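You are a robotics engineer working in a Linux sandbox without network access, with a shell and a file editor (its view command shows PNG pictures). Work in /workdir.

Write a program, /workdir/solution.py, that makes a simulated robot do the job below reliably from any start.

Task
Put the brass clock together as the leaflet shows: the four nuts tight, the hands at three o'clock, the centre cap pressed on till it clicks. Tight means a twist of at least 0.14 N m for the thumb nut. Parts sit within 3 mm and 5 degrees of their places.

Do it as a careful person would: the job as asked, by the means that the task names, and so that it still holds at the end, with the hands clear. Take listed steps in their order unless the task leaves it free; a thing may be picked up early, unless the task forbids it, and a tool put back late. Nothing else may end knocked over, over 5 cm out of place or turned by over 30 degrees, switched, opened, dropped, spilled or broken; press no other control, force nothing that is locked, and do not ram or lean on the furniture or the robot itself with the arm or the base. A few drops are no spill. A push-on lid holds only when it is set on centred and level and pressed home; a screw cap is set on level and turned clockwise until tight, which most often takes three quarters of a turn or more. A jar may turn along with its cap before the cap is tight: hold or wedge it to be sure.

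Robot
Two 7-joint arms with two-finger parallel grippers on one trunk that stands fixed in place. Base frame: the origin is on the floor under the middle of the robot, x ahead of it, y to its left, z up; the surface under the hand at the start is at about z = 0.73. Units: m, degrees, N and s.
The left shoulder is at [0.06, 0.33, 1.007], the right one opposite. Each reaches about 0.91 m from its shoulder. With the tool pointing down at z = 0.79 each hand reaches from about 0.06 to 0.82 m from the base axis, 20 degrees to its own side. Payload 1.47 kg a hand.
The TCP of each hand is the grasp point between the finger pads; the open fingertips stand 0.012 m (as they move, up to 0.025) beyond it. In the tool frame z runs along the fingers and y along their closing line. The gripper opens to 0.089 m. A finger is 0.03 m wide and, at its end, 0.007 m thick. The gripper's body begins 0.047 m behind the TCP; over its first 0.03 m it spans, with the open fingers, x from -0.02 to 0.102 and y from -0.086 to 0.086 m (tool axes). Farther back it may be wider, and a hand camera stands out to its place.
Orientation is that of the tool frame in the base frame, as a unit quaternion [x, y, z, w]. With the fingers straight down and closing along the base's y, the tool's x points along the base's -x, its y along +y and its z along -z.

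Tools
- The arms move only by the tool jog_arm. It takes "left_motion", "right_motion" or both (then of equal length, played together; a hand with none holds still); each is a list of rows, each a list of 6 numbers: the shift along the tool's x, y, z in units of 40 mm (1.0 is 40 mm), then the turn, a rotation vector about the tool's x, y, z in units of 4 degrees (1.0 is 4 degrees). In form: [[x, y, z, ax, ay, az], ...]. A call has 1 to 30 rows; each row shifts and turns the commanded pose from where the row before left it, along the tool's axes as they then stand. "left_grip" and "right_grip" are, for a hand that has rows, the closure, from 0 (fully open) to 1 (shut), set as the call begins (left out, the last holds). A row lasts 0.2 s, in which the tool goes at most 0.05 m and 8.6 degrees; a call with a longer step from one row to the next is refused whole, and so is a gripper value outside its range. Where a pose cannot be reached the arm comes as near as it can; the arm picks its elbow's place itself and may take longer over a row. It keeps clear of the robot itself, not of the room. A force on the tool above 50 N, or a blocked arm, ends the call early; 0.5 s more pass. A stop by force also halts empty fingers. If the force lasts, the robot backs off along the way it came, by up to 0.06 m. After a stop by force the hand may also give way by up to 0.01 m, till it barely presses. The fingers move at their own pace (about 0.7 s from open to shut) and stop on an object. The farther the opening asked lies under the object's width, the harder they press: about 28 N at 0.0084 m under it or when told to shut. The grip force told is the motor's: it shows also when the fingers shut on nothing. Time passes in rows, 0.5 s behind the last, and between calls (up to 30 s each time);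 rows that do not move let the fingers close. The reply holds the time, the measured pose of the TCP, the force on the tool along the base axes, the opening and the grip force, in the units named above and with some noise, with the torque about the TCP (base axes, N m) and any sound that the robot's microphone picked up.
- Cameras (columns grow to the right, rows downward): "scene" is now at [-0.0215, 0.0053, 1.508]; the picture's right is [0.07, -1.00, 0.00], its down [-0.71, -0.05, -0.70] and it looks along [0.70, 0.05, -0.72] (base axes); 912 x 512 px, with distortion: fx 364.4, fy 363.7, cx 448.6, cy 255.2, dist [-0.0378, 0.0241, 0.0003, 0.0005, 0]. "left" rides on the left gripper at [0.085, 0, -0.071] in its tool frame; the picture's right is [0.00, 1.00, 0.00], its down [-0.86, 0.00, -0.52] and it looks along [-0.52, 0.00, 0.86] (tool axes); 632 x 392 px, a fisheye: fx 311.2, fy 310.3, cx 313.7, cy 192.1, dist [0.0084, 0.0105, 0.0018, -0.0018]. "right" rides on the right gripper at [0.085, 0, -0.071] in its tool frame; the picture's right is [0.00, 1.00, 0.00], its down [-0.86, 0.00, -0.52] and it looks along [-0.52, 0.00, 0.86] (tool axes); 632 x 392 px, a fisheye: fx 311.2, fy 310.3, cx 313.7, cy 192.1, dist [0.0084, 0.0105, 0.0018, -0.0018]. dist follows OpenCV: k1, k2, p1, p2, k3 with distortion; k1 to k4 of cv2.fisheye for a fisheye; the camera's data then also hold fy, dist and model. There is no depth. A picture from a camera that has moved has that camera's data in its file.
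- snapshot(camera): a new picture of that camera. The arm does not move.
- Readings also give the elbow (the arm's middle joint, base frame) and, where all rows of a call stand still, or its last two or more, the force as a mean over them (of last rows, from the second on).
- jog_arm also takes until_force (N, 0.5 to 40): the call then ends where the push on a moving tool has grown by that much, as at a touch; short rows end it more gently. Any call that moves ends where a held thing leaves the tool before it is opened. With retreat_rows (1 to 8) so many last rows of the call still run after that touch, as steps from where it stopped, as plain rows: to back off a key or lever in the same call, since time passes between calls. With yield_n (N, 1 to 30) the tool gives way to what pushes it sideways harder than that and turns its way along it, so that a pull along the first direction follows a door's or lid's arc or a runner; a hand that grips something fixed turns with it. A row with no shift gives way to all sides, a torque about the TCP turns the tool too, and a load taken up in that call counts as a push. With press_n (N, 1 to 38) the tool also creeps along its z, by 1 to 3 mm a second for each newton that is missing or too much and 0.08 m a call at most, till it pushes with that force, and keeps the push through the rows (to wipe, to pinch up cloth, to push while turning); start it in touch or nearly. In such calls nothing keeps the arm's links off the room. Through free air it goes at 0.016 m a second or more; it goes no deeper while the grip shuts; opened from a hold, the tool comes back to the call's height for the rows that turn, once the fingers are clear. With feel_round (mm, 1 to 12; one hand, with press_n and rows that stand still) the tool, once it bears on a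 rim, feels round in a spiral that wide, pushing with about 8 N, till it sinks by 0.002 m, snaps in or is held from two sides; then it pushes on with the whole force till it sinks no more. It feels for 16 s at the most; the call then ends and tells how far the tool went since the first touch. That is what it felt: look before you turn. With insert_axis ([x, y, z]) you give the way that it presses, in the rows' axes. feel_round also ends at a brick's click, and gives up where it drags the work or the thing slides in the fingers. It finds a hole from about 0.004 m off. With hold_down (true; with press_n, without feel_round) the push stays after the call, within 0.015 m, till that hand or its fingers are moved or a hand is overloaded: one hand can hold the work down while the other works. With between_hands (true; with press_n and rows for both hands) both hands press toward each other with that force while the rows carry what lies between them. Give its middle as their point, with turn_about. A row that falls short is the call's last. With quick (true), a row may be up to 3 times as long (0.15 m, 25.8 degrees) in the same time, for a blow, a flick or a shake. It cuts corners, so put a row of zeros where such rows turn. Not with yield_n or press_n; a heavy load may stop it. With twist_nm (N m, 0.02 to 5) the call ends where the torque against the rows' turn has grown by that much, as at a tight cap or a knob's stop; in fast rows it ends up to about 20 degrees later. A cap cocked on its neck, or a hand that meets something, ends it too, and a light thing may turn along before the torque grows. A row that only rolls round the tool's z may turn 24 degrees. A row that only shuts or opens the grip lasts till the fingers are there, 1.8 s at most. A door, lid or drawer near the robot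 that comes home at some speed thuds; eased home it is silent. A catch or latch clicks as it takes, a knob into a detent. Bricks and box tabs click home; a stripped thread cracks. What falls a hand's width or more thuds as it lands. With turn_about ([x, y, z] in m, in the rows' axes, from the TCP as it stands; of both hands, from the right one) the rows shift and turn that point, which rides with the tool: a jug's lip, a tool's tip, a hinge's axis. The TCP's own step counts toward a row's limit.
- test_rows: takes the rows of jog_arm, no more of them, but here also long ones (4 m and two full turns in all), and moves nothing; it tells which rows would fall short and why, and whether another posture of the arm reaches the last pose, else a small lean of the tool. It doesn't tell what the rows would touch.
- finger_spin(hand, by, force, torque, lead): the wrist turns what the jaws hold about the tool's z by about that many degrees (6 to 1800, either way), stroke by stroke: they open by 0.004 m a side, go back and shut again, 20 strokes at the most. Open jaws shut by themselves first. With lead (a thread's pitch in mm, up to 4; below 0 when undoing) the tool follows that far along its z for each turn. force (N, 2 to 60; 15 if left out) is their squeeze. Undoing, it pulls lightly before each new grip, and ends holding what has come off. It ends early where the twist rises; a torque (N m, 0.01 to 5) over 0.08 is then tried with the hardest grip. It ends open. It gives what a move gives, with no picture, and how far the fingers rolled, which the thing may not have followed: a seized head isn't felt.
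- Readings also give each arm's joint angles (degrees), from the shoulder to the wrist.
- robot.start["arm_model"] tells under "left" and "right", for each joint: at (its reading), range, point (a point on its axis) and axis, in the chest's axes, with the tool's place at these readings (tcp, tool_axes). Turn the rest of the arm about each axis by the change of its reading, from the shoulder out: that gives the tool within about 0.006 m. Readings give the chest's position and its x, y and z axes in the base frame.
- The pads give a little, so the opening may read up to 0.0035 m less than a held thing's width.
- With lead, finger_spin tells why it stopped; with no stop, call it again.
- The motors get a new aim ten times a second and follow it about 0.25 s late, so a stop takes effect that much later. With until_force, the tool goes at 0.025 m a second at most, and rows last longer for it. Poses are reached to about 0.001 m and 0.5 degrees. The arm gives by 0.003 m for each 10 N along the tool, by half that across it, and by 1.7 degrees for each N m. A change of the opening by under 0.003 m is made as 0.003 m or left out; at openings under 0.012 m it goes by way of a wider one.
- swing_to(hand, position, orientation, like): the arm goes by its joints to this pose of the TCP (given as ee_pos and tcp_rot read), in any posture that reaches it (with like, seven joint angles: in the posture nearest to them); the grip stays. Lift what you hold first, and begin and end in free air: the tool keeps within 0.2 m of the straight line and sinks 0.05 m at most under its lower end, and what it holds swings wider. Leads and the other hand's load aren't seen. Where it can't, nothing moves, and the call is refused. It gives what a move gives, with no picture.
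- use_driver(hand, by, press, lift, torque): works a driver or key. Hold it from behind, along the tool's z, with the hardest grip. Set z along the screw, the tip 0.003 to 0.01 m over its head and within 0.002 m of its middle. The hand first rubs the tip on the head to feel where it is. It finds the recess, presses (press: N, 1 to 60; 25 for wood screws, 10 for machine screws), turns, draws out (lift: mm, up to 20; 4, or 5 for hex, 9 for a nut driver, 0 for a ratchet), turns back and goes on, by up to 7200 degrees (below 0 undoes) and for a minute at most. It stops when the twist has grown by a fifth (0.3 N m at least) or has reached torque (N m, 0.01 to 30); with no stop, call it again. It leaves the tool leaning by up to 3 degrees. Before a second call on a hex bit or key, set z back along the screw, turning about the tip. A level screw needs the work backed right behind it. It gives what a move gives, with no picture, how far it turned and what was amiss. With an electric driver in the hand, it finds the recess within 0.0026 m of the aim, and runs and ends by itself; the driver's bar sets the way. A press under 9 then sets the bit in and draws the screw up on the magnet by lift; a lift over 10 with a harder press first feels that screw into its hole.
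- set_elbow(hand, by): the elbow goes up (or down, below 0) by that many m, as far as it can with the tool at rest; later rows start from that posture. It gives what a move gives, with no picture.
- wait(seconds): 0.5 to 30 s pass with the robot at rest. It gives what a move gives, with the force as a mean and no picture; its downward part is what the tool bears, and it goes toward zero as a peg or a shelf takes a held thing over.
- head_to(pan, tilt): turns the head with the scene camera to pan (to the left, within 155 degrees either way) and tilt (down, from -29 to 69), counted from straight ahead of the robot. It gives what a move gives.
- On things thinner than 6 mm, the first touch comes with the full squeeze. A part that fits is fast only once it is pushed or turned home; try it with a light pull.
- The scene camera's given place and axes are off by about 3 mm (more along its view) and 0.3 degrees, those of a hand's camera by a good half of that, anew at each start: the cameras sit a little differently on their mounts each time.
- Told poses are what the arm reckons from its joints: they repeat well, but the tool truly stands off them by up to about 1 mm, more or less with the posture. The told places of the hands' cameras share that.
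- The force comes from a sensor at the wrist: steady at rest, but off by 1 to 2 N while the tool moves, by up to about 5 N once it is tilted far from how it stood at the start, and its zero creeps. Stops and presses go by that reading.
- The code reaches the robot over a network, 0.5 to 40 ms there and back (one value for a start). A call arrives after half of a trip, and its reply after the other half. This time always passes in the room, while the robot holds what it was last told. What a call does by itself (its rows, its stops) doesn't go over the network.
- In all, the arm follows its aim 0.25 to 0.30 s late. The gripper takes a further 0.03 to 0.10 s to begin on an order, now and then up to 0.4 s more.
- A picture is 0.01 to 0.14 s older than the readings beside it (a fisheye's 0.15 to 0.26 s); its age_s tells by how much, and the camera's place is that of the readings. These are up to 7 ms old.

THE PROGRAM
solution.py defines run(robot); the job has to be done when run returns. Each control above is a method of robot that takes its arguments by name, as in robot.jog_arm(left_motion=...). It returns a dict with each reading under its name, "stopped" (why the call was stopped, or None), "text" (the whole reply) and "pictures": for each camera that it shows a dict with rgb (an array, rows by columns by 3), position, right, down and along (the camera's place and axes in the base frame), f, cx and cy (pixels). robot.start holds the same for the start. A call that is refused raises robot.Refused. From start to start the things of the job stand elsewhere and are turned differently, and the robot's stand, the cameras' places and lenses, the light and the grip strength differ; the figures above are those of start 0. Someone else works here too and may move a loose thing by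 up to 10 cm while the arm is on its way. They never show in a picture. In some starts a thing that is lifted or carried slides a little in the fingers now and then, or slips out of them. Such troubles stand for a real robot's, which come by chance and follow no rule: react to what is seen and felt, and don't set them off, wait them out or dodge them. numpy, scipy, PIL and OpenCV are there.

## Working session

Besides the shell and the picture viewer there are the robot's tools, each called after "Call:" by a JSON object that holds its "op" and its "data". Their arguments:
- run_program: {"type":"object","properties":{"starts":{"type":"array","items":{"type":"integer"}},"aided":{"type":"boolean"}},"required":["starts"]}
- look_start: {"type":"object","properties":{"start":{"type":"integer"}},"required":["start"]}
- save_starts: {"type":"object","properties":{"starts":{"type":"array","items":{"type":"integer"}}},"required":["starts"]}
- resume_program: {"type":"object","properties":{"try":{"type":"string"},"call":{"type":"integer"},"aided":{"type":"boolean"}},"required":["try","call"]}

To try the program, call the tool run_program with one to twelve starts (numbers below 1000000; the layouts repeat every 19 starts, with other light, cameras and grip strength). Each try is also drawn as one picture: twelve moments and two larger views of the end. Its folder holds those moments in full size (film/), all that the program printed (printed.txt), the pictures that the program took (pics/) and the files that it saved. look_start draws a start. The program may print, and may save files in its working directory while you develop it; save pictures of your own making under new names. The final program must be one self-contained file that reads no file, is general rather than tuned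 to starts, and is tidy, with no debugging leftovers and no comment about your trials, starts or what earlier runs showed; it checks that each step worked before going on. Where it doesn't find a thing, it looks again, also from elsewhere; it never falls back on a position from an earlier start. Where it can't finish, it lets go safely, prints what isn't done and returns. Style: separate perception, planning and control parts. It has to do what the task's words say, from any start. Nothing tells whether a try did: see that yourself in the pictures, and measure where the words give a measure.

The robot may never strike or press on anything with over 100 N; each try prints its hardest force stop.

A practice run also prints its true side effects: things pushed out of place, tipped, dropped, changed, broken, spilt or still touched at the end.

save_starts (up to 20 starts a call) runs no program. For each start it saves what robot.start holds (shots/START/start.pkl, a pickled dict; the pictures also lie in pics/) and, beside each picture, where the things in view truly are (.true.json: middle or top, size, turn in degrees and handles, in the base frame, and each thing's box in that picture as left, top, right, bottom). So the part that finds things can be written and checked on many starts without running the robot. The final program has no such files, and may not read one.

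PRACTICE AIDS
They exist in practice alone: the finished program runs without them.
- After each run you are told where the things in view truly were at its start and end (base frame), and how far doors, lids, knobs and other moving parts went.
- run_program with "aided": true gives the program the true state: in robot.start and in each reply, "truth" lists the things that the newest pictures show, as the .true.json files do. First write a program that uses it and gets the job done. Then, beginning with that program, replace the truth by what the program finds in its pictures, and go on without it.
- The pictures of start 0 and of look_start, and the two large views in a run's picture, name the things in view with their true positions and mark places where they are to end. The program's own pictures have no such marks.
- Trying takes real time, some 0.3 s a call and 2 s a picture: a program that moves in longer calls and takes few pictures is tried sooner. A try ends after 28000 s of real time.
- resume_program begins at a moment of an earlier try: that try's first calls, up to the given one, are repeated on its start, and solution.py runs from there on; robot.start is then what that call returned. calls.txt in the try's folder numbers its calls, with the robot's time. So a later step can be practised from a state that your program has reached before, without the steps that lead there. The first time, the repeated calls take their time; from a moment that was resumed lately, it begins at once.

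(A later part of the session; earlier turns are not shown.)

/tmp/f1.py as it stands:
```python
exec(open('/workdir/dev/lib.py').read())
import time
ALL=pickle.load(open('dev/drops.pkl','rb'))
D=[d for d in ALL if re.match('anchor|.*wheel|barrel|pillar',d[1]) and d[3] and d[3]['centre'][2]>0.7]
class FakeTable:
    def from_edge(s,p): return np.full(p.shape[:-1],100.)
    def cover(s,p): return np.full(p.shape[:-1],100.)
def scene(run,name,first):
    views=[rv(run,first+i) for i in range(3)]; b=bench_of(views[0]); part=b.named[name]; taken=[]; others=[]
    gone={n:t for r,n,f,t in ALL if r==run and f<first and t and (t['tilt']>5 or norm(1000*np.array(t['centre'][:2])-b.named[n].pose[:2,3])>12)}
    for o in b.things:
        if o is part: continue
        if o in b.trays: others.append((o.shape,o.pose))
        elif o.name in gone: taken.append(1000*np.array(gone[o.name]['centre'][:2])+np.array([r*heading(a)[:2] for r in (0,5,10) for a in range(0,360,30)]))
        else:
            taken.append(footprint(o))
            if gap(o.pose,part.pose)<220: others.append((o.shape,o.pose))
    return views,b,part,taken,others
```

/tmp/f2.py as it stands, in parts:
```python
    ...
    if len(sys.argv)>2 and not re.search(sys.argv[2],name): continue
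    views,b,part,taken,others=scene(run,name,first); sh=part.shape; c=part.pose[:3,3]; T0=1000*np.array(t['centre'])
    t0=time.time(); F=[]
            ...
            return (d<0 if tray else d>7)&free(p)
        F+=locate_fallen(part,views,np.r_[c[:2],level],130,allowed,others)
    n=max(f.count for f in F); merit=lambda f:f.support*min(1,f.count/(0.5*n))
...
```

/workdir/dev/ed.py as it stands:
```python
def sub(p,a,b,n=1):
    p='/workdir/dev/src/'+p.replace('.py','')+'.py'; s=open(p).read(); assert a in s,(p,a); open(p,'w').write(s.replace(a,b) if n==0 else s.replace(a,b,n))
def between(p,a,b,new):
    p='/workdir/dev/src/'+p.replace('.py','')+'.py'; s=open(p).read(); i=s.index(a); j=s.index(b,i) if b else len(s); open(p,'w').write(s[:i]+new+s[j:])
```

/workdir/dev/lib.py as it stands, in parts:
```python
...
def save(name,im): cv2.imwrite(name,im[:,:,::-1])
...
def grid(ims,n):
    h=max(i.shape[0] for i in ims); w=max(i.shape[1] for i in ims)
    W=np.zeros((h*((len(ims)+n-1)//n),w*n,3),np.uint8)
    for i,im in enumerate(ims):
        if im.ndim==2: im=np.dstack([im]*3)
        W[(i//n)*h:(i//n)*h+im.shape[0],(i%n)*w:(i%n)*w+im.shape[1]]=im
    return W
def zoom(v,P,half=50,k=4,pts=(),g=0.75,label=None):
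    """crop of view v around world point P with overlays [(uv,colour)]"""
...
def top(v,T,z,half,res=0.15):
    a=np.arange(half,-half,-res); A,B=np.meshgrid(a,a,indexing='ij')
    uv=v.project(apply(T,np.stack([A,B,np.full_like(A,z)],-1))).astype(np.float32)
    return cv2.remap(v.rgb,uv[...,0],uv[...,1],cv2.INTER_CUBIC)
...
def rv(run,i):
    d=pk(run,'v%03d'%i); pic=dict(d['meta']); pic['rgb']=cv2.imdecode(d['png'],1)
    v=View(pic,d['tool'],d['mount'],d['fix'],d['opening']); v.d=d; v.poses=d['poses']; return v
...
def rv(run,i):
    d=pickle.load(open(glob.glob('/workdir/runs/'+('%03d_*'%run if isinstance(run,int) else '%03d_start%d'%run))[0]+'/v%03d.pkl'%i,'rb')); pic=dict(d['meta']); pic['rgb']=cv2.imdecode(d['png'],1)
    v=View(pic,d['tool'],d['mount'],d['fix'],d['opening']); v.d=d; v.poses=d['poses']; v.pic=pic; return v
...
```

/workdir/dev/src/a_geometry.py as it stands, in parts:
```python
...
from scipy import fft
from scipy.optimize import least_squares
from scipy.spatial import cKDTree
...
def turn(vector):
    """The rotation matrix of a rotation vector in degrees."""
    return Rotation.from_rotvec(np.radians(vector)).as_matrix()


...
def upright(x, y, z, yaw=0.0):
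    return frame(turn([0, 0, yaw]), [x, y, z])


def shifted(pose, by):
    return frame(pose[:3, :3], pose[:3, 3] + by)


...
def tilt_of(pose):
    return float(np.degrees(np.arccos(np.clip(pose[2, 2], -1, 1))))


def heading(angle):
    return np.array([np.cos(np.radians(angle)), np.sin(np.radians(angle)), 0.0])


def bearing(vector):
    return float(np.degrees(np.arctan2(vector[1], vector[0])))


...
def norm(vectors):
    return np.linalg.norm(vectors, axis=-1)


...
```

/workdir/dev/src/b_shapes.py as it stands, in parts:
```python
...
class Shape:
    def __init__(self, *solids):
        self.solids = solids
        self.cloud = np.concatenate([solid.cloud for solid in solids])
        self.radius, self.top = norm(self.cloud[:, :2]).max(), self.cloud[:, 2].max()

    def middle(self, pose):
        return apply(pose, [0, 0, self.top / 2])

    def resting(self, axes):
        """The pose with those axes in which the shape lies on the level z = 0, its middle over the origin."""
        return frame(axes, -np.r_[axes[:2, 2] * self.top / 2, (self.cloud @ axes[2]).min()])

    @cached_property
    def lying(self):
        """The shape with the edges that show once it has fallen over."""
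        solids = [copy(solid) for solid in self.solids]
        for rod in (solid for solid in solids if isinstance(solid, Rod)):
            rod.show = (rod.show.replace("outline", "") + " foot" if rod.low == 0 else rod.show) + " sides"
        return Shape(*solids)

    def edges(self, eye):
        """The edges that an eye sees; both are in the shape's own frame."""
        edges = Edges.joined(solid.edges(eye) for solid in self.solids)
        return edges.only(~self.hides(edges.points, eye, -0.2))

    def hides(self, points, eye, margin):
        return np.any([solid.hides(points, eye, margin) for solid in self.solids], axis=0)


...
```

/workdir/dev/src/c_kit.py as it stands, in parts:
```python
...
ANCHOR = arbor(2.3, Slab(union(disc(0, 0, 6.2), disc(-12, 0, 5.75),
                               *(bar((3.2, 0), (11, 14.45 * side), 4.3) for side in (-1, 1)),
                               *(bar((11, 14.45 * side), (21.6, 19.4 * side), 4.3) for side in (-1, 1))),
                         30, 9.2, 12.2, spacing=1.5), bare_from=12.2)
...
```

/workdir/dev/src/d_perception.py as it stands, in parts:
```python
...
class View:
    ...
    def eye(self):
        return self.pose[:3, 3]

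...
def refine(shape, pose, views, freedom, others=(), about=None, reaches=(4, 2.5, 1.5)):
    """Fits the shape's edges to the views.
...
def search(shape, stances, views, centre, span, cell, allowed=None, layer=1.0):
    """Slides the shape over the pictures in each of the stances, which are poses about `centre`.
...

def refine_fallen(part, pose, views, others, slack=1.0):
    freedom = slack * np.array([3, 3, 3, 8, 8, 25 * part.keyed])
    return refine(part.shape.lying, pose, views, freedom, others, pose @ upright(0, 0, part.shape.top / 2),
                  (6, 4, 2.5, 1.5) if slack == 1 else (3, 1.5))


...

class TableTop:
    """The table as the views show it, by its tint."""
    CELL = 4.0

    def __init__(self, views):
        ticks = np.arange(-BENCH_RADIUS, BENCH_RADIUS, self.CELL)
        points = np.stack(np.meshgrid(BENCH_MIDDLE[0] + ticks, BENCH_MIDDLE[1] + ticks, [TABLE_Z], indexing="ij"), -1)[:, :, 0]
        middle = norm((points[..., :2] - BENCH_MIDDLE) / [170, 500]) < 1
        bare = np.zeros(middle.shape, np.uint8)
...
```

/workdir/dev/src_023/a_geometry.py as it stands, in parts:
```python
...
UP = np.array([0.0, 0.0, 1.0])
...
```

View /workdir/pics/a.png

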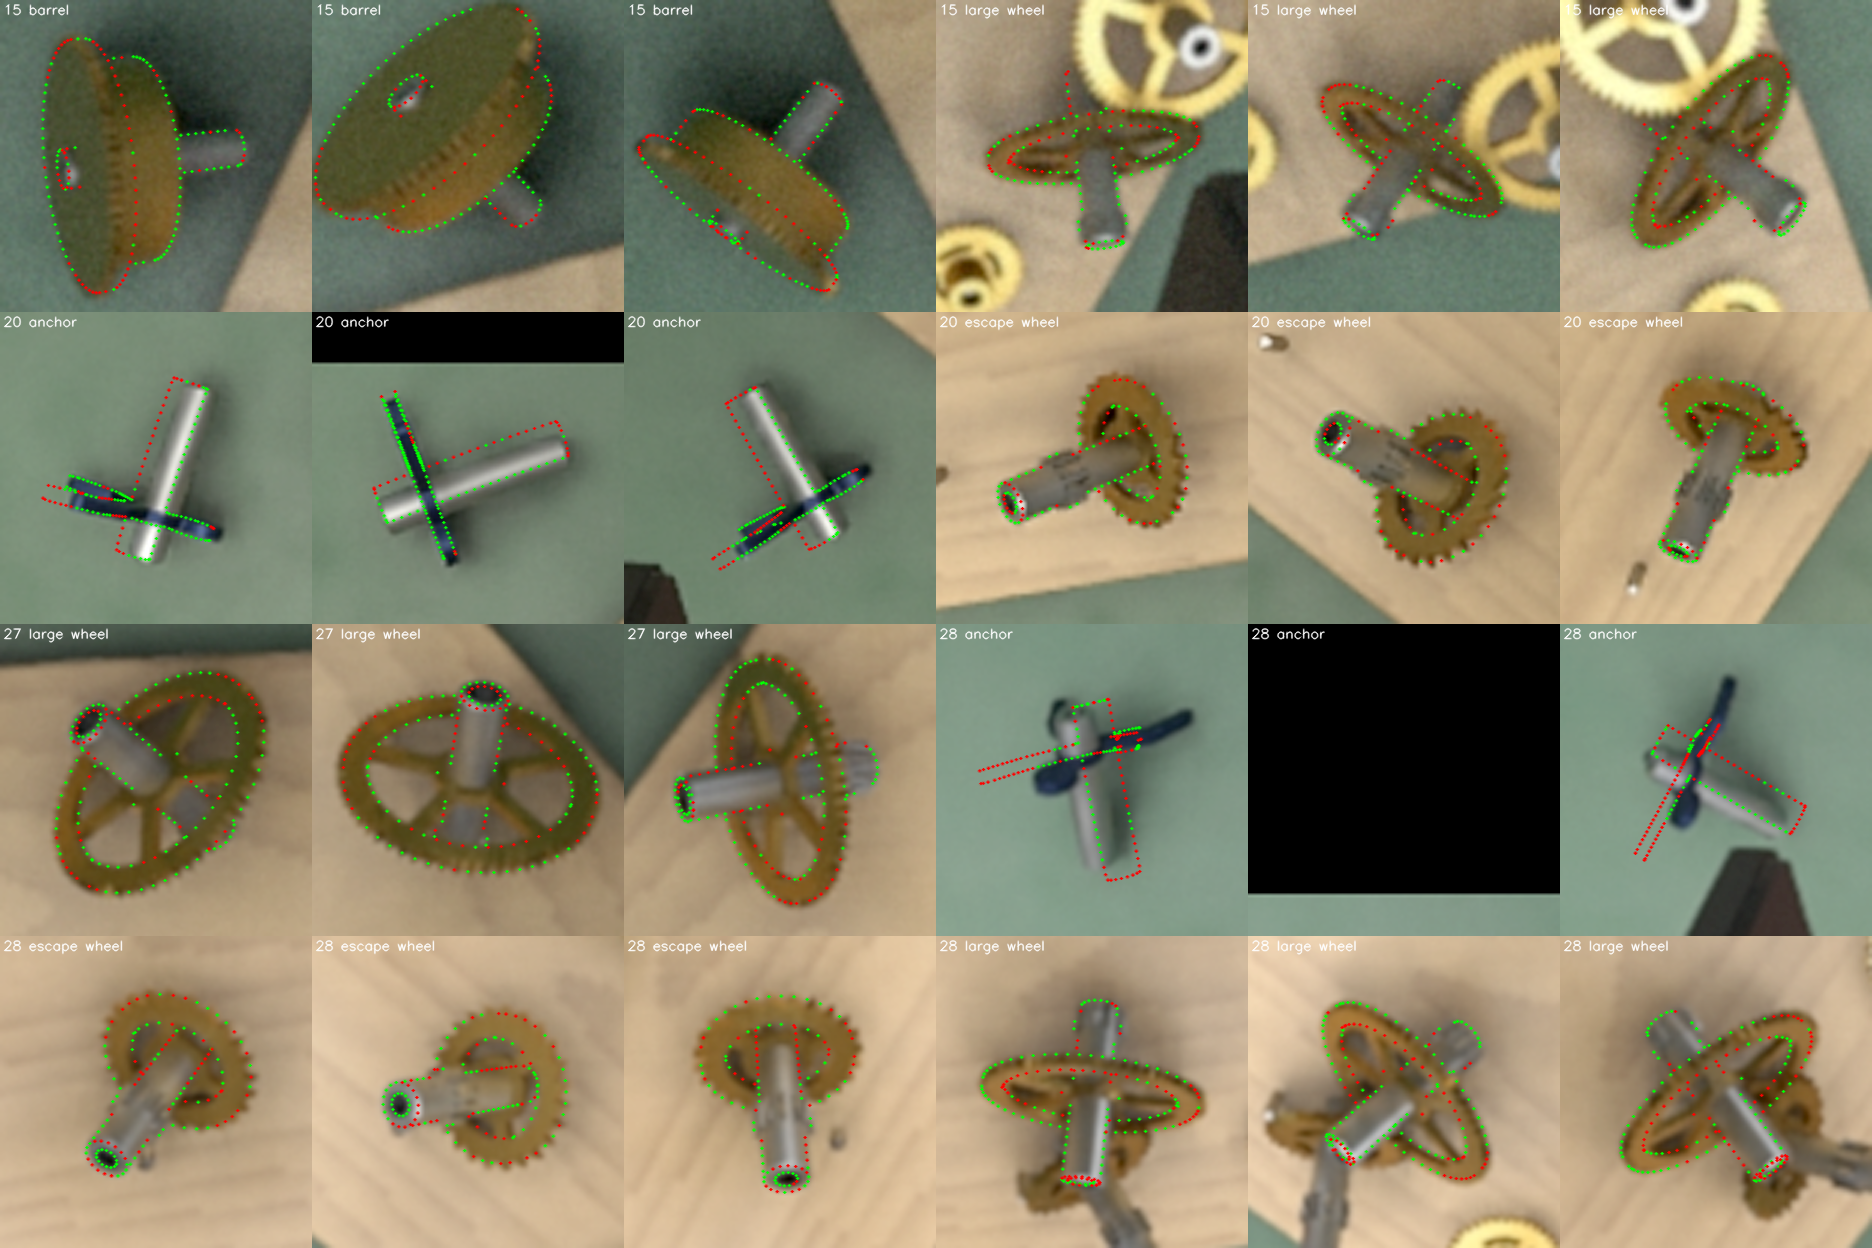

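```bash
cd /workdir; python - <<'E'
exec(open('/workdir/dev/ed.py').read())
sub('a_geometry','from scipy.optimize','from scipy.ndimage import minimum_filter\nfrom scipy.optimize')
sub('b_shapes','''    @cached_property
    def lying(self):''','''    def stable_tilts(self):
        """The axes with which the shape comes to rest on a level top."""
        axes = np.array([[turn([0, tilt, 0]) @ turn(twist * UP) for twist in range(0, 360, 4)] for tilt in range(15, 160, 3)])
        heights = -(axes[..., 2, :] @ (self.cloud - self.middle(np.eye(4))).T).min(-1)
        return [np.eye(3), *axes[heights == minimum_filter(heights, 5, mode=("nearest", "wrap"))]]

    @cached_property
    def lying(self):''')
between('d_perception','def refine_fallen','class TableTop:','''def refine_fallen(part, pose, views, others, reaches=(3, 2, 1.5)):
    about = pose @ upright(0, 0, part.shape.top / 2)
    return refine(part.shape.lying, pose, views, [3, 3, 3, 8, 8, 15 * part.keyed], others, about, reaches)


def locate_fallen(part, views, centre, span, allowed, others):
    """Looks for a part that lies at any tilt on the level of `centre`, within `span` of it.  Gives the likely fits."""
    tilts = part.shape.stable_tilts() if part.keyed else [turn([0, tilt, 0]) for tilt in range(0, 151, 15)]
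    stances = [part.shape.resting(turn(yaw * UP) @ tilt) for tilt in tilts for yaw in range(0, 360, 10)]
    kinds, fits = Counter(), []
    for pose, score in search(part.shape.lying, stances, views, centre, span, 1.5, allowed, 3.0):
        kind = (*np.round(part.shape.middle(pose)[:2] / 25), round(tilt_of(pose) / 15))
        kinds[kind] += 1
        if kinds[kind] <= 2 and len(fits) < 30 and score > 0:
            fits.append(refine_fallen(part, pose, views, others, (5, 3, 2, 1.5)))
    return [fit for fit in fits if tilt_of(fit.pose) < 160]


def likeliest_fallen(part, fits, views, others):
    """The best of the fits, tried again from round about: a gleam on a tube is easily taken for its edge."""
    def merit(fit):
        return fit.support * min(1.0, 2 * fit.count / most)

    most = max(1, *(fit.count for fit in fits))
    starts = [shifted(fit.pose, 2.5 * heading(angle)) for fit in sorted(fits, key=merit)[-3:] for angle in range(0, 360, 60)]
    return max(fits + [refine_fallen(part, start, views, others) for start in starts], key=merit)


''')
s=open('/tmp/f2.py').read()
s=s.replace("f=F[0]\n","f=likeliest_fallen(part,F,views,others)\n")
open('/tmp/f2.py','w').write(s)
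E
python - <<'E'
exec(open('/workdir/dev/lib.py').read())
for a in ANCHOR.stable_tilts(): print(round(tilt_of(a)),a[2])
E
export OMP_NUM_THREADS=1 OPENBLAS_NUM_THREADS=1; (python /tmp/f2.py 0 > /tmp/o0.txt 2>&1 & python /tmp/f2.py 1 > /tmp/o1.txt 2>&1; wait); cat /tmp/o0.txt /tmp/o1.txt | sort -k3,3
```

```text
0 [0. 0. 1.]
21 [-0.34  0.1   0.93]
21 [-0.13  0.33  0.93]
21 [-0.13 -0.33  0.93]
21 [-0.34 -0.1   0.93]
24 [-0.41  0.03  0.91]
24 [-0.41 -0.03  0.91]
102 [ 0.43  0.88 -0.21]
102 [ 0.43 -0.88 -0.21]
120 [-0.87  0.   -0.5 ]
(23, 20) anchor true tilt 101 | best s0.74 m0.74 n485 tilt 102 err [-2.   -9.54 -0.79] best far 0.48 other tilt 0.43 t 18.4
(23, 27) anchor true tilt 120 | best s0.85 m0.85 n491 tilt 120 err [ 1.25 -0.67  1.42] best far 0.50 other tilt 0.47 t 17.6
(23, 28) anchor true tilt 120 | best s0.45 m0.45 n323 tilt 97 err [  0.16 -11.78  -3.64] best far 0.42 other tilt 0.34 t 16.9
(23, 15) barrel true tilt 126 | best s0.61 m0.61 n343 tilt 0 err [ -44.9  -156.62   24.48] best far 0.59 other tilt 0.58 t 19.8
(23, 20) barrel true tilt 0 | best s0.84 m0.84 n600 tilt 0 err [ 0.42  0.3  -0.64] best far 0.55 other tilt 0.45 t 19.7
(23, 27) barrel true tilt 26 | best s0.82 m0.82 n558 tilt 25 err [0.22 0.39 0.49] best far 0.45 other tilt 0.48 t 19.3
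(23, 28) barrel true tilt 0 | best s0.82 m0.82 n600 tilt 0 err [-0.38  0.39 -0.7 ] best far 0.48 other tilt 0.40 t 19.5
(23, 15) escape wheel true tilt 0 | best s0.83 m0.83 n361 tilt 1 err [-0.08  0.58 -0.3 ] best far 0.45 other tilt 0.59 t 16.0
(23, 20) escape wheel true tilt 42 | best s0.69 m0.69 n386 tilt 40 err [ 0.18 -0.    0.86] best far 0.40 other tilt 0.54 t 15.6
(23, 28) escape wheel true tilt 41 | best s0.61 m0.61 n387 tilt 40 err [-0.32  0.45  0.71] best far 0.32 other tilt 0.49 t 15.7
(23, 20) hour wheel true tilt 180 | best s0.61 m0.61 n311 tilt 125 err [11.03 10.04  6.51] best far 0.47 other tilt 0.00 t 10.6
(23, 27) hour wheel true tilt 127 | best s0.54 m0.54 n196 tilt 132 err [-112.71 -134.04    2.76] best far 0.53 other tilt 0.00 t 10.5
(23, 28) hour wheel true tilt 127 | best s0.70 m0.70 n261 tilt 130 err [-0.42  2.06  1.6 ] best far 0.52 other tilt 0.63 t 13.3
(23, 15) large wheel true tilt 135 | best s0.65 m0.65 n455 tilt 136 err [0.7  0.34 1.42] best far 0.45 other tilt 0.58 t 17.6
(23, 20) large wheel true tilt 0 | best s0.93 m0.93 n483 tilt 1 err [ 0.41 -0.16  0.12] best far 0.34 other tilt 0.68 t 18.0
(23, 27) large wheel true tilt 56 | best s0.65 m0.65 n508 tilt 56 err [ 0.21 -0.05  1.32] best far 0.43 other tilt 0.48 t 17.0
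(23, 28) large wheel true tilt 48 | best s0.65 m0.65 n522 tilt 49 err [-1.3   0.4  -0.89] best far 0.31 other tilt 0.58 t 17.5
(23, 15) medium wheel true tilt 142 | best s0.73 m0.73 n445 tilt 141 err [-0.34  1.26  1.78] best far 0.68 other tilt 0.52 t 19.4
(23, 20) medium wheel true tilt 59 | best s0.72 m0.72 n478 tilt 59 err [ 1.   -0.18  1.51] best far 0.55 other tilt 0.40 t 16.4
(23, 27) medium wheel true tilt 59 | best s0.74 m0.74 n478 tilt 58 err [1.19 0.98 1.15] best far 0.60 other tilt 0.48 t 17.0
(23, 28) medium wheel true tilt 142 | best s0.86 m0.86 n250 tilt 143 err [-1.    0.65 -0.61] best far 0.61 other tilt 0.60 t 16.3
(23, 15) pillar 1 true tilt 88 | best s0.87 m0.87 n216 tilt 87 err [-0.03 -0.54  0.06] best far 0.56 other tilt 0.71 t 16.2
(23, 15) pillar 3 true tilt 90 | best s0.90 m0.90 n219 tilt 90 err [-0.3  -0.16  0.04] best far 0.57 other tilt 0.63 t 15.0
(23, 15) pillar 4 true tilt 90 | best s0.89 m0.89 n228 tilt 89 err [-0.64 -0.22  0.27] best far 0.65 other tilt 0.76 t 14.4
(23, 20) pillar 1 true tilt 90 | best s0.84 m0.84 n213 tilt 87 err [-0.31  2.04 -1.67] best far 0.53 other tilt 0.75 t 14.9
(23, 20) pillar 3 true tilt 0 | best s0.99 m0.99 n162 tilt 4 err [-1.33  1.98 -2.8 ] best far 0.51 other tilt 0.74 t 13.4
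(23, 20) pillar 4 true tilt 0 | best s0.98 m0.98 n158 tilt 5 err [-1.58  1.71 -2.21] best far 0.49 other tilt 0.68 t 13.1
(23, 27) pillar 1 true tilt 90 | best s0.90 m0.90 n239 tilt 89 err [ 0.44 -0.23  0.11] best far 0.53 other tilt 0.66 t 14.1
(23, 27) pillar 3 true tilt 110 | best s0.82 m0.82 n288 tilt 71 err [ 0.95 -0.51 -1.27] best far 0.51 other tilt 0.59 t 16.6
(23, 27) pillar 4 true tilt 90 | best s0.82 m0.82 n190 tilt 95 err [ 0.54 -0.1   1.52] best far 0.49 other tilt 0.37 t 14.3
(23, 28) pillar 1 true tilt 90 | best s0.70 m0.70 n141 tilt 46 err [-69.74 -68.77  31.69] best far 0.65 other tilt 0.67 t 15.9
(23, 28) pillar 3 true tilt 90 | best s0.87 m0.87 n229 tilt 90 err [ 0.21 -0.42  0.47] best far 0.58 other tilt 0.68 t 15.7
(23, 28) pillar 4 true tilt 90 | best s0.88 m0.88 n236 tilt 90 err [0.39 0.28 0.68] best far 0.46 other tilt 0.67 t 14.5
```

```bash
cd /workdir; cat >> /tmp/f1.py <<'E'
def tinted(view,p,gain):
    v=copy(view); s=view.smooth+12; l=s.mean(2,keepdims=True)
    v.smooth=(gain*122*s/l*(l/122)**p).astype(np.float32); v.cues=view.cues*np.float32([p,1,1]); return v
E
cat > /tmp/f6.py <<'E'
exec(open('/tmp/f1.py').read())
ims=[]
for run,name,first,t in D:
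    if t['tilt']<5 or not re.search(sys.argv[1],'%d %s'%(run[1],name)): continue
    v=rv(run,first); P=1000*np.array(t['centre'])
    ims.append(zoom(v,P,52,3))
    for p in (0.25,):
        w=tinted(v,p,1); w.rgb=np.clip(122+2*(w.smooth-122),0,255).astype(np.uint8); ims.append(zoom(w,P,52,3,g=1))
save('pics/a.png',grid(ims,6))
E
python /tmp/f6.py "15 large|28 escape|15 barrel|28 anchor|20 anchor|28 pillar 1|20 pillar 1|15 pillar 4|27 medium"
```

```text
(no output)
```

View /workdir/pics/a.png

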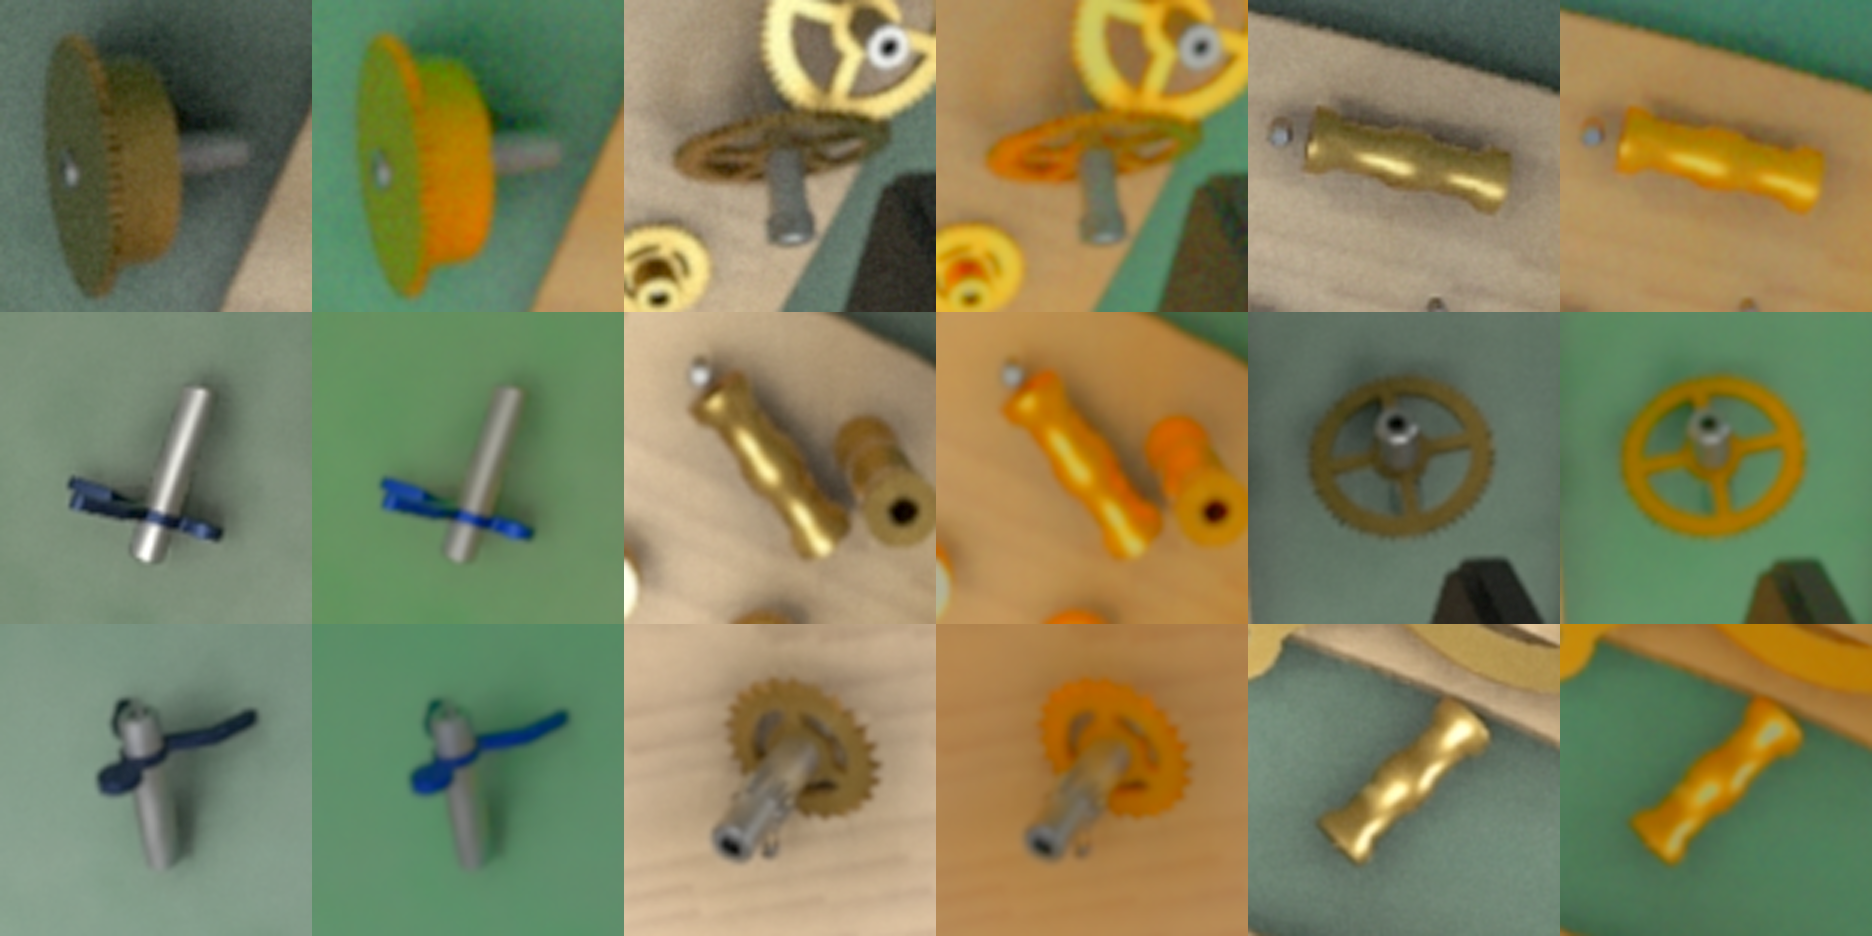

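```bash
cd /workdir; sed -i 's/; sh=part.shape; c=/; views=[tinted(v,float(os.environ["P"]),1) for v in views]; sh=part.shape; c=/; s/^R={}/R={}; import os/' /tmp/f2.py
export OMP_NUM_THREADS=1 OPENBLAS_NUM_THREADS=1; P=0.2; export P; (python /tmp/f2.py 0 > /tmp/o0.txt 2>&1 & python /tmp/f2.py 1 > /tmp/o1.txt 2>&1; wait); cat /tmp/o0.txt /tmp/o1.txt | sort -k3,3
```

```text
(23, 20) anchor true tilt 101 | best s0.70 m0.70 n485 tilt 101 err [ 0.52 -1.38  1.48] best far 0.37 other tilt 0.22 t 17.6
(23, 27) anchor true tilt 120 | best s0.55 m0.55 n470 tilt 120 err [ 0.83 -0.86  0.09] best far 0.33 other tilt 0.40 t 17.4
(23, 28) anchor true tilt 120 | best s0.39 m0.39 n333 tilt 101 err [ -1.92 -11.67  -2.19] best far 0.39 other tilt 0.22 t 17.4
(23, 15) barrel true tilt 126 | best s0.55 m0.55 n465 tilt 127 err [0.7  0.14 4.02] best far 0.50 other tilt 0.31 t 19.2
(23, 20) barrel true tilt 0 | best s0.76 m0.76 n600 tilt 0 err [0.76 0.37 0.76] best far 0.34 other tilt 0.41 t 18.7
(23, 27) barrel true tilt 26 | best s0.63 m0.63 n558 tilt 25 err [0.36 0.12 1.73] best far 0.45 other tilt 0.27 t 19.5
(23, 28) barrel true tilt 0 | best s0.65 m0.65 n600 tilt 0 err [-0.12  0.51  0.28] best far 0.30 other tilt 0.35 t 18.9
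(23, 15) escape wheel true tilt 0 | best s0.63 m0.63 n355 tilt 2 err [0.1  0.62 0.46] best far 0.42 other tilt 0.44 t 15.9
(23, 20) escape wheel true tilt 42 | best s0.69 m0.69 n381 tilt 42 err [0.04 0.34 0.38] best far 0.46 other tilt 0.53 t 14.8
(23, 28) escape wheel true tilt 41 | best s0.56 m0.56 n387 tilt 40 err [-0.19  0.24  0.77] best far 0.25 other tilt 0.40 t 15.9
(23, 20) hour wheel true tilt 180 | best s0.32 m0.32 n199 tilt 99 err [178.34 135.02  21.89] best far 0.32 other tilt 0.00 t 10.7
(23, 27) hour wheel true tilt 127 | best s0.48 m0.48 n239 tilt 14 err [-115.38 -133.33   -0.22] best far 0.47 other tilt 0.00 t 10.5
(23, 28) hour wheel true tilt 127 | best s0.72 m0.72 n261 tilt 126 err [-0.28  2.06  1.84] best far 0.46 other tilt 0.61 t 13.1
(23, 15) large wheel true tilt 135 | best s0.68 m0.68 n456 tilt 135 err [0.33 0.07 0.67] best far 0.34 other tilt 0.58 t 17.8
(23, 20) large wheel true tilt 0 | best s0.73 m0.73 n483 tilt 1 err [ 0.54 -0.13  0.84] best far 0.24 other tilt 0.53 t 17.0
(23, 27) large wheel true tilt 56 | best s0.73 m0.73 n507 tilt 56 err [-0.02 -0.18  0.38] best far 0.36 other tilt 0.63 t 17.1
(23, 28) large wheel true tilt 48 | best s0.63 m0.63 n521 tilt 47 err [0.51 0.21 1.06] best far 0.28 other tilt 0.58 t 17.4
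(23, 15) medium wheel true tilt 142 | best s0.55 m0.55 n448 tilt 139 err [0.92 1.94 4.14] best far 0.28 other tilt 0.49 t 19.7
(23, 20) medium wheel true tilt 59 | best s0.76 m0.76 n480 tilt 59 err [ 0.71 -0.23  0.71] best far 0.60 other tilt 0.35 t 17.0
(23, 27) medium wheel true tilt 59 | best s0.74 m0.74 n474 tilt 60 err [1.21 1.01 1.5 ] best far 0.68 other tilt 0.45 t 16.0
(23, 28) medium wheel true tilt 142 | best s0.62 m0.62 n250 tilt 142 err [-1.67 -0.63  2.86] best far 0.37 other tilt 0.49 t 15.5
(23, 15) pillar 1 true tilt 88 | best s0.88 m0.88 n226 tilt 95 err [-0.03 -0.4  -0.62] best far 0.42 other tilt 0.70 t 15.9
(23, 15) pillar 3 true tilt 90 | best s0.82 m0.82 n210 tilt 89 err [-0.29 -0.37 -0.55] best far 0.37 other tilt 0.70 t 14.9
(23, 15) pillar 4 true tilt 90 | best s0.91 m0.91 n224 tilt 87 err [-0.73 -0.39 -0.74] best far 0.42 other tilt 0.68 t 14.7
(23, 20) pillar 1 true tilt 90 | best s0.80 m0.80 n203 tilt 86 err [-0.22  1.78 -2.75] best far 0.50 other tilt 0.64 t 16.5
(23, 20) pillar 3 true tilt 0 | best s0.80 m0.80 n168 tilt 1 err [ 0.32  1.99 -2.96] best far 0.36 other tilt 0.63 t 14.3
(23, 20) pillar 4 true tilt 0 | best s0.83 m0.83 n168 tilt 1 err [ 0.4   1.81 -2.49] best far 0.45 other tilt 0.60 t 13.8
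(23, 27) pillar 1 true tilt 90 | best s0.84 m0.84 n238 tilt 94 err [ 0.12 -0.7  -0.41] best far 0.42 other tilt 0.66 t 15.3
(23, 27) pillar 3 true tilt 110 | best s0.82 m0.82 n250 tilt 111 err [ 1.13 -0.46 -0.64] best far 0.42 other tilt 0.51 t 15.6
(23, 27) pillar 4 true tilt 90 | best s0.90 m0.90 n189 tilt 95 err [ 0.99 -0.6   0.19] best far 0.52 other tilt 0.68 t 14.1
(23, 28) pillar 1 true tilt 90 | best s0.89 m0.89 n198 tilt 82 err [-0.05  0.09  0.15] best far 0.49 other tilt 0.63 t 15.5
(23, 28) pillar 3 true tilt 90 | best s0.86 m0.86 n228 tilt 89 err [ 0.18 -0.57 -0.16] best far 0.53 other tilt 0.74 t 15.9
(23, 28) pillar 4 true tilt 90 | best s0.86 m0.86 n223 tilt 101 err [-0.2  -0.16 -2.77] best far 0.76 other tilt 0.74 t 14.9
```

```bash
cd /workdir; cat > /tmp/f7.py <<'E'
exec(open('/tmp/f1.py').read())
run,name,first,t=[d for d in D if d[0][1]==28 and d[1]=='anchor'][0]
views,b,part,taken,others=scene(run,name,first); T0=1000*np.array(t['centre']); tv=[tinted(v,0.2,1) for v in views]
print(part.pose[:3,3],T0,[v.eye for v in views])
tilts=part.shape.stable_tilts(); st=[part.shape.resting(turn(y*UP)@a) for a in tilts for y in range(0,360,10)]
for c,span in ((np.r_[part.pose[:2,3],730],130),(np.r_[T0[:2],730],20)):
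    F=search(part.shape.lying,st,tv,c,span,1.5,None,3.0)
    k=0
    for i,(p,s) in enumerate(F):
        if norm(part.shape.middle(p)-T0)<15 and k<8:
            k+=1; f=refine_fallen(part,p,tv,others,(5,3,2,1.5)); print(i,'%.2f'%s,round(tilt_of(p)),round(bearing(p[:3,2])),part.shape.middle(p)-T0,'-> %.2f'%f.support,round(tilt_of(f.pose)),part.shape.middle(f.pose)-T0)
    print()
E
python /tmp/f7.py
```

```text
[574.61 394.29 744.  ] [611. 528. 743.] [array([619.15, 400.62, 964.95]), array([597.97, 432.29, 965.17]), array([607.29, 365.03, 965.62])]
153 0.25 0 0 [ 1.11 -7.71  9.45] -> 0.22 3 [ 0.98 -7.83  8.37]
247 0.22 24 -100 [-0.39 -7.71  9.36] -> 0.27 27 [-0.02 -5.98  9.4 ]
266 0.21 24 -120 [  4.11 -10.71   9.36] -> 0.26 23 [ 4.75 -9.89  9.19]
302 0.20 21 -130 [  4.11 -10.71   9.53] -> 0.26 23 [  4.74 -10.07   9.44]
326 0.19 21 -110 [-1.89 -7.71  9.53] -> 0.32 28 [-0.11 -6.97 11.15]

0 0.46 120 170 [-3.    1.5   2.41] -> 0.57 116 [-3.42  1.78 -0.66]
1 0.46 102 -170 [-4.5   4.5  -3.89] -> 0.42 104 [-4.51  3.74 -5.11]
2 0.45 120 180 [-4.5   0.    2.41] -> 0.64 115 [-3.71  0.29  1.1 ]
3 0.44 102 -160 [-4.5   4.5  -3.89] -> 0.36 92 [-5.97  4.42 -1.33]
4 0.35 102 180 [-4.5   4.5  -3.89] -> 0.42 99 [-5.74  2.54 -3.04]
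5 0.34 102 -170 [-3.   -3.   -3.89] -> 0.35 104 [-3.74 -3.26 -2.19]
6 0.34 24 -130 [6.   1.5  9.36] -> 0.32 25 [6.92 1.66 8.42]
7 0.33 24 -110 [4.5  3.   9.36] -> 0.39 27 [5.09 2.88 8.84]
```

```bash
cd /workdir; sed -i 's/level\],130,allowed/level],150,allowed/' /tmp/f2.py
export OMP_NUM_THREADS=1 OPENBLAS_NUM_THREADS=1; P=0.4; export P; (python /tmp/f2.py 0 > /tmp/o0.txt 2>&1 & python /tmp/f2.py 1 > /tmp/o1.txt 2>&1; wait); cat /tmp/o0.txt /tmp/o1.txt | sort -k3,3 | grep -v "true tilt 0"
```

```text
(23, 20) anchor true tilt 101 | best s0.73 m0.73 n490 tilt 101 err [ 0.55 -1.42  1.9 ] best far 0.43 other tilt 0.35 t 18.8
(23, 27) anchor true tilt 120 | best s0.76 m0.76 n467 tilt 120 err [ 1.04 -1.09 -0.33] best far 0.35 other tilt 0.43 t 18.9
(23, 28) anchor true tilt 120 | best s0.71 m0.71 n298 tilt 119 err [-2.72  1.36  0.04] best far 0.44 other tilt 0.43 t 17.7
(23, 15) barrel true tilt 126 | best s0.59 m0.59 n464 tilt 127 err [ 0.69 -0.15  4.89] best far 0.50 other tilt 0.33 t 22.1
(23, 27) barrel true tilt 26 | best s0.71 m0.71 n557 tilt 25 err [0.32 0.27 1.14] best far 0.45 other tilt 0.31 t 20.6
(23, 20) escape wheel true tilt 42 | best s0.71 m0.71 n381 tilt 42 err [0.12 0.28 0.7 ] best far 0.54 other tilt 0.55 t 16.7
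(23, 28) escape wheel true tilt 41 | best s0.63 m0.63 n388 tilt 40 err [-0.29  0.32  0.52] best far 0.27 other tilt 0.43 t 15.6
(23, 20) hour wheel true tilt 180 | best s0.67 m0.67 n267 tilt 121 err [ 0.97 -0.6   7.37] best far 0.61 other tilt 0.63 t 12.6
(23, 27) hour wheel true tilt 127 | best s0.53 m0.53 n198 tilt 154 err [-114.69 -133.92   -0.79] best far 0.49 other tilt 0.19 t 11.7
(23, 28) hour wheel true tilt 127 | best s0.73 m0.73 n261 tilt 127 err [-0.23  2.13  1.92] best far 0.51 other tilt 0.61 t 14.0
(23, 15) large wheel true tilt 135 | best s0.70 m0.70 n457 tilt 135 err [0.34 0.12 0.73] best far 0.39 other tilt 0.58 t 19.6
(23, 27) large wheel true tilt 56 | best s0.72 m0.72 n507 tilt 56 err [ 0.08 -0.21  0.44] best far 0.34 other tilt 0.61 t 19.2
(23, 28) large wheel true tilt 48 | best s0.66 m0.66 n523 tilt 50 err [-0.63  0.43  0.27] best far 0.34 other tilt 0.62 t 19.7
(23, 15) medium wheel true tilt 142 | best s0.65 m0.65 n448 tilt 142 err [-0.11  0.64  0.23] best far 0.32 other tilt 0.45 t 22.2
(23, 20) medium wheel true tilt 59 | best s0.75 m0.75 n479 tilt 59 err [ 0.74 -0.14  0.46] best far 0.58 other tilt 0.35 t 19.1
(23, 27) medium wheel true tilt 59 | best s0.79 m0.79 n474 tilt 59 err [1.04 0.95 1.06] best far 0.66 other tilt 0.48 t 18.5
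(23, 28) medium wheel true tilt 142 | best s0.78 m0.78 n249 tilt 143 err [-1.58 -0.29  1.96] best far 0.40 other tilt 0.65 t 17.5
(23, 15) pillar 1 true tilt 88 | best s0.94 m0.94 n236 tilt 85 err [-0.22 -0.35 -1.03] best far 0.43 other tilt 0.75 t 17.4
(23, 15) pillar 3 true tilt 90 | best s0.93 m0.93 n217 tilt 89 err [-0.3  -0.27 -0.09] best far 0.53 other tilt 0.63 t 16.8
(23, 15) pillar 4 true tilt 90 | best s0.92 m0.92 n224 tilt 88 err [-0.71 -0.33 -0.45] best far 0.39 other tilt 0.72 t 16.5
(23, 20) pillar 1 true tilt 90 | best s0.82 m0.82 n207 tilt 86 err [-0.15  1.96 -1.95] best far 0.53 other tilt 0.74 t 17.6
(23, 27) pillar 1 true tilt 90 | best s0.94 m0.94 n233 tilt 88 err [ 0.4  -0.39 -0.17] best far 0.44 other tilt 0.61 t 16.8
(23, 27) pillar 3 true tilt 110 | best s0.88 m0.88 n291 tilt 71 err [ 0.98 -0.58 -0.92] best far 0.41 other tilt 0.48 t 18.1
(23, 27) pillar 4 true tilt 90 | best s0.95 m0.95 n189 tilt 95 err [ 0.96 -0.35  0.46] best far 0.49 other tilt 0.65 t 16.2
(23, 28) pillar 1 true tilt 90 | best s0.87 m0.87 n236 tilt 95 err [ 0.19  0.14 -0.1 ] best far 0.53 other tilt 0.60 t 16.3
(23, 28) pillar 3 true tilt 90 | best s0.90 m0.90 n227 tilt 89 err [ 0.11 -0.63  0.08] best far 0.48 other tilt 0.70 t 17.6
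(23, 28) pillar 4 true tilt 90 | best s0.88 m0.88 n228 tilt 89 err [ 0.33  0.08 -0.15] best far 0.51 other tilt 0.59 t 16.0
```

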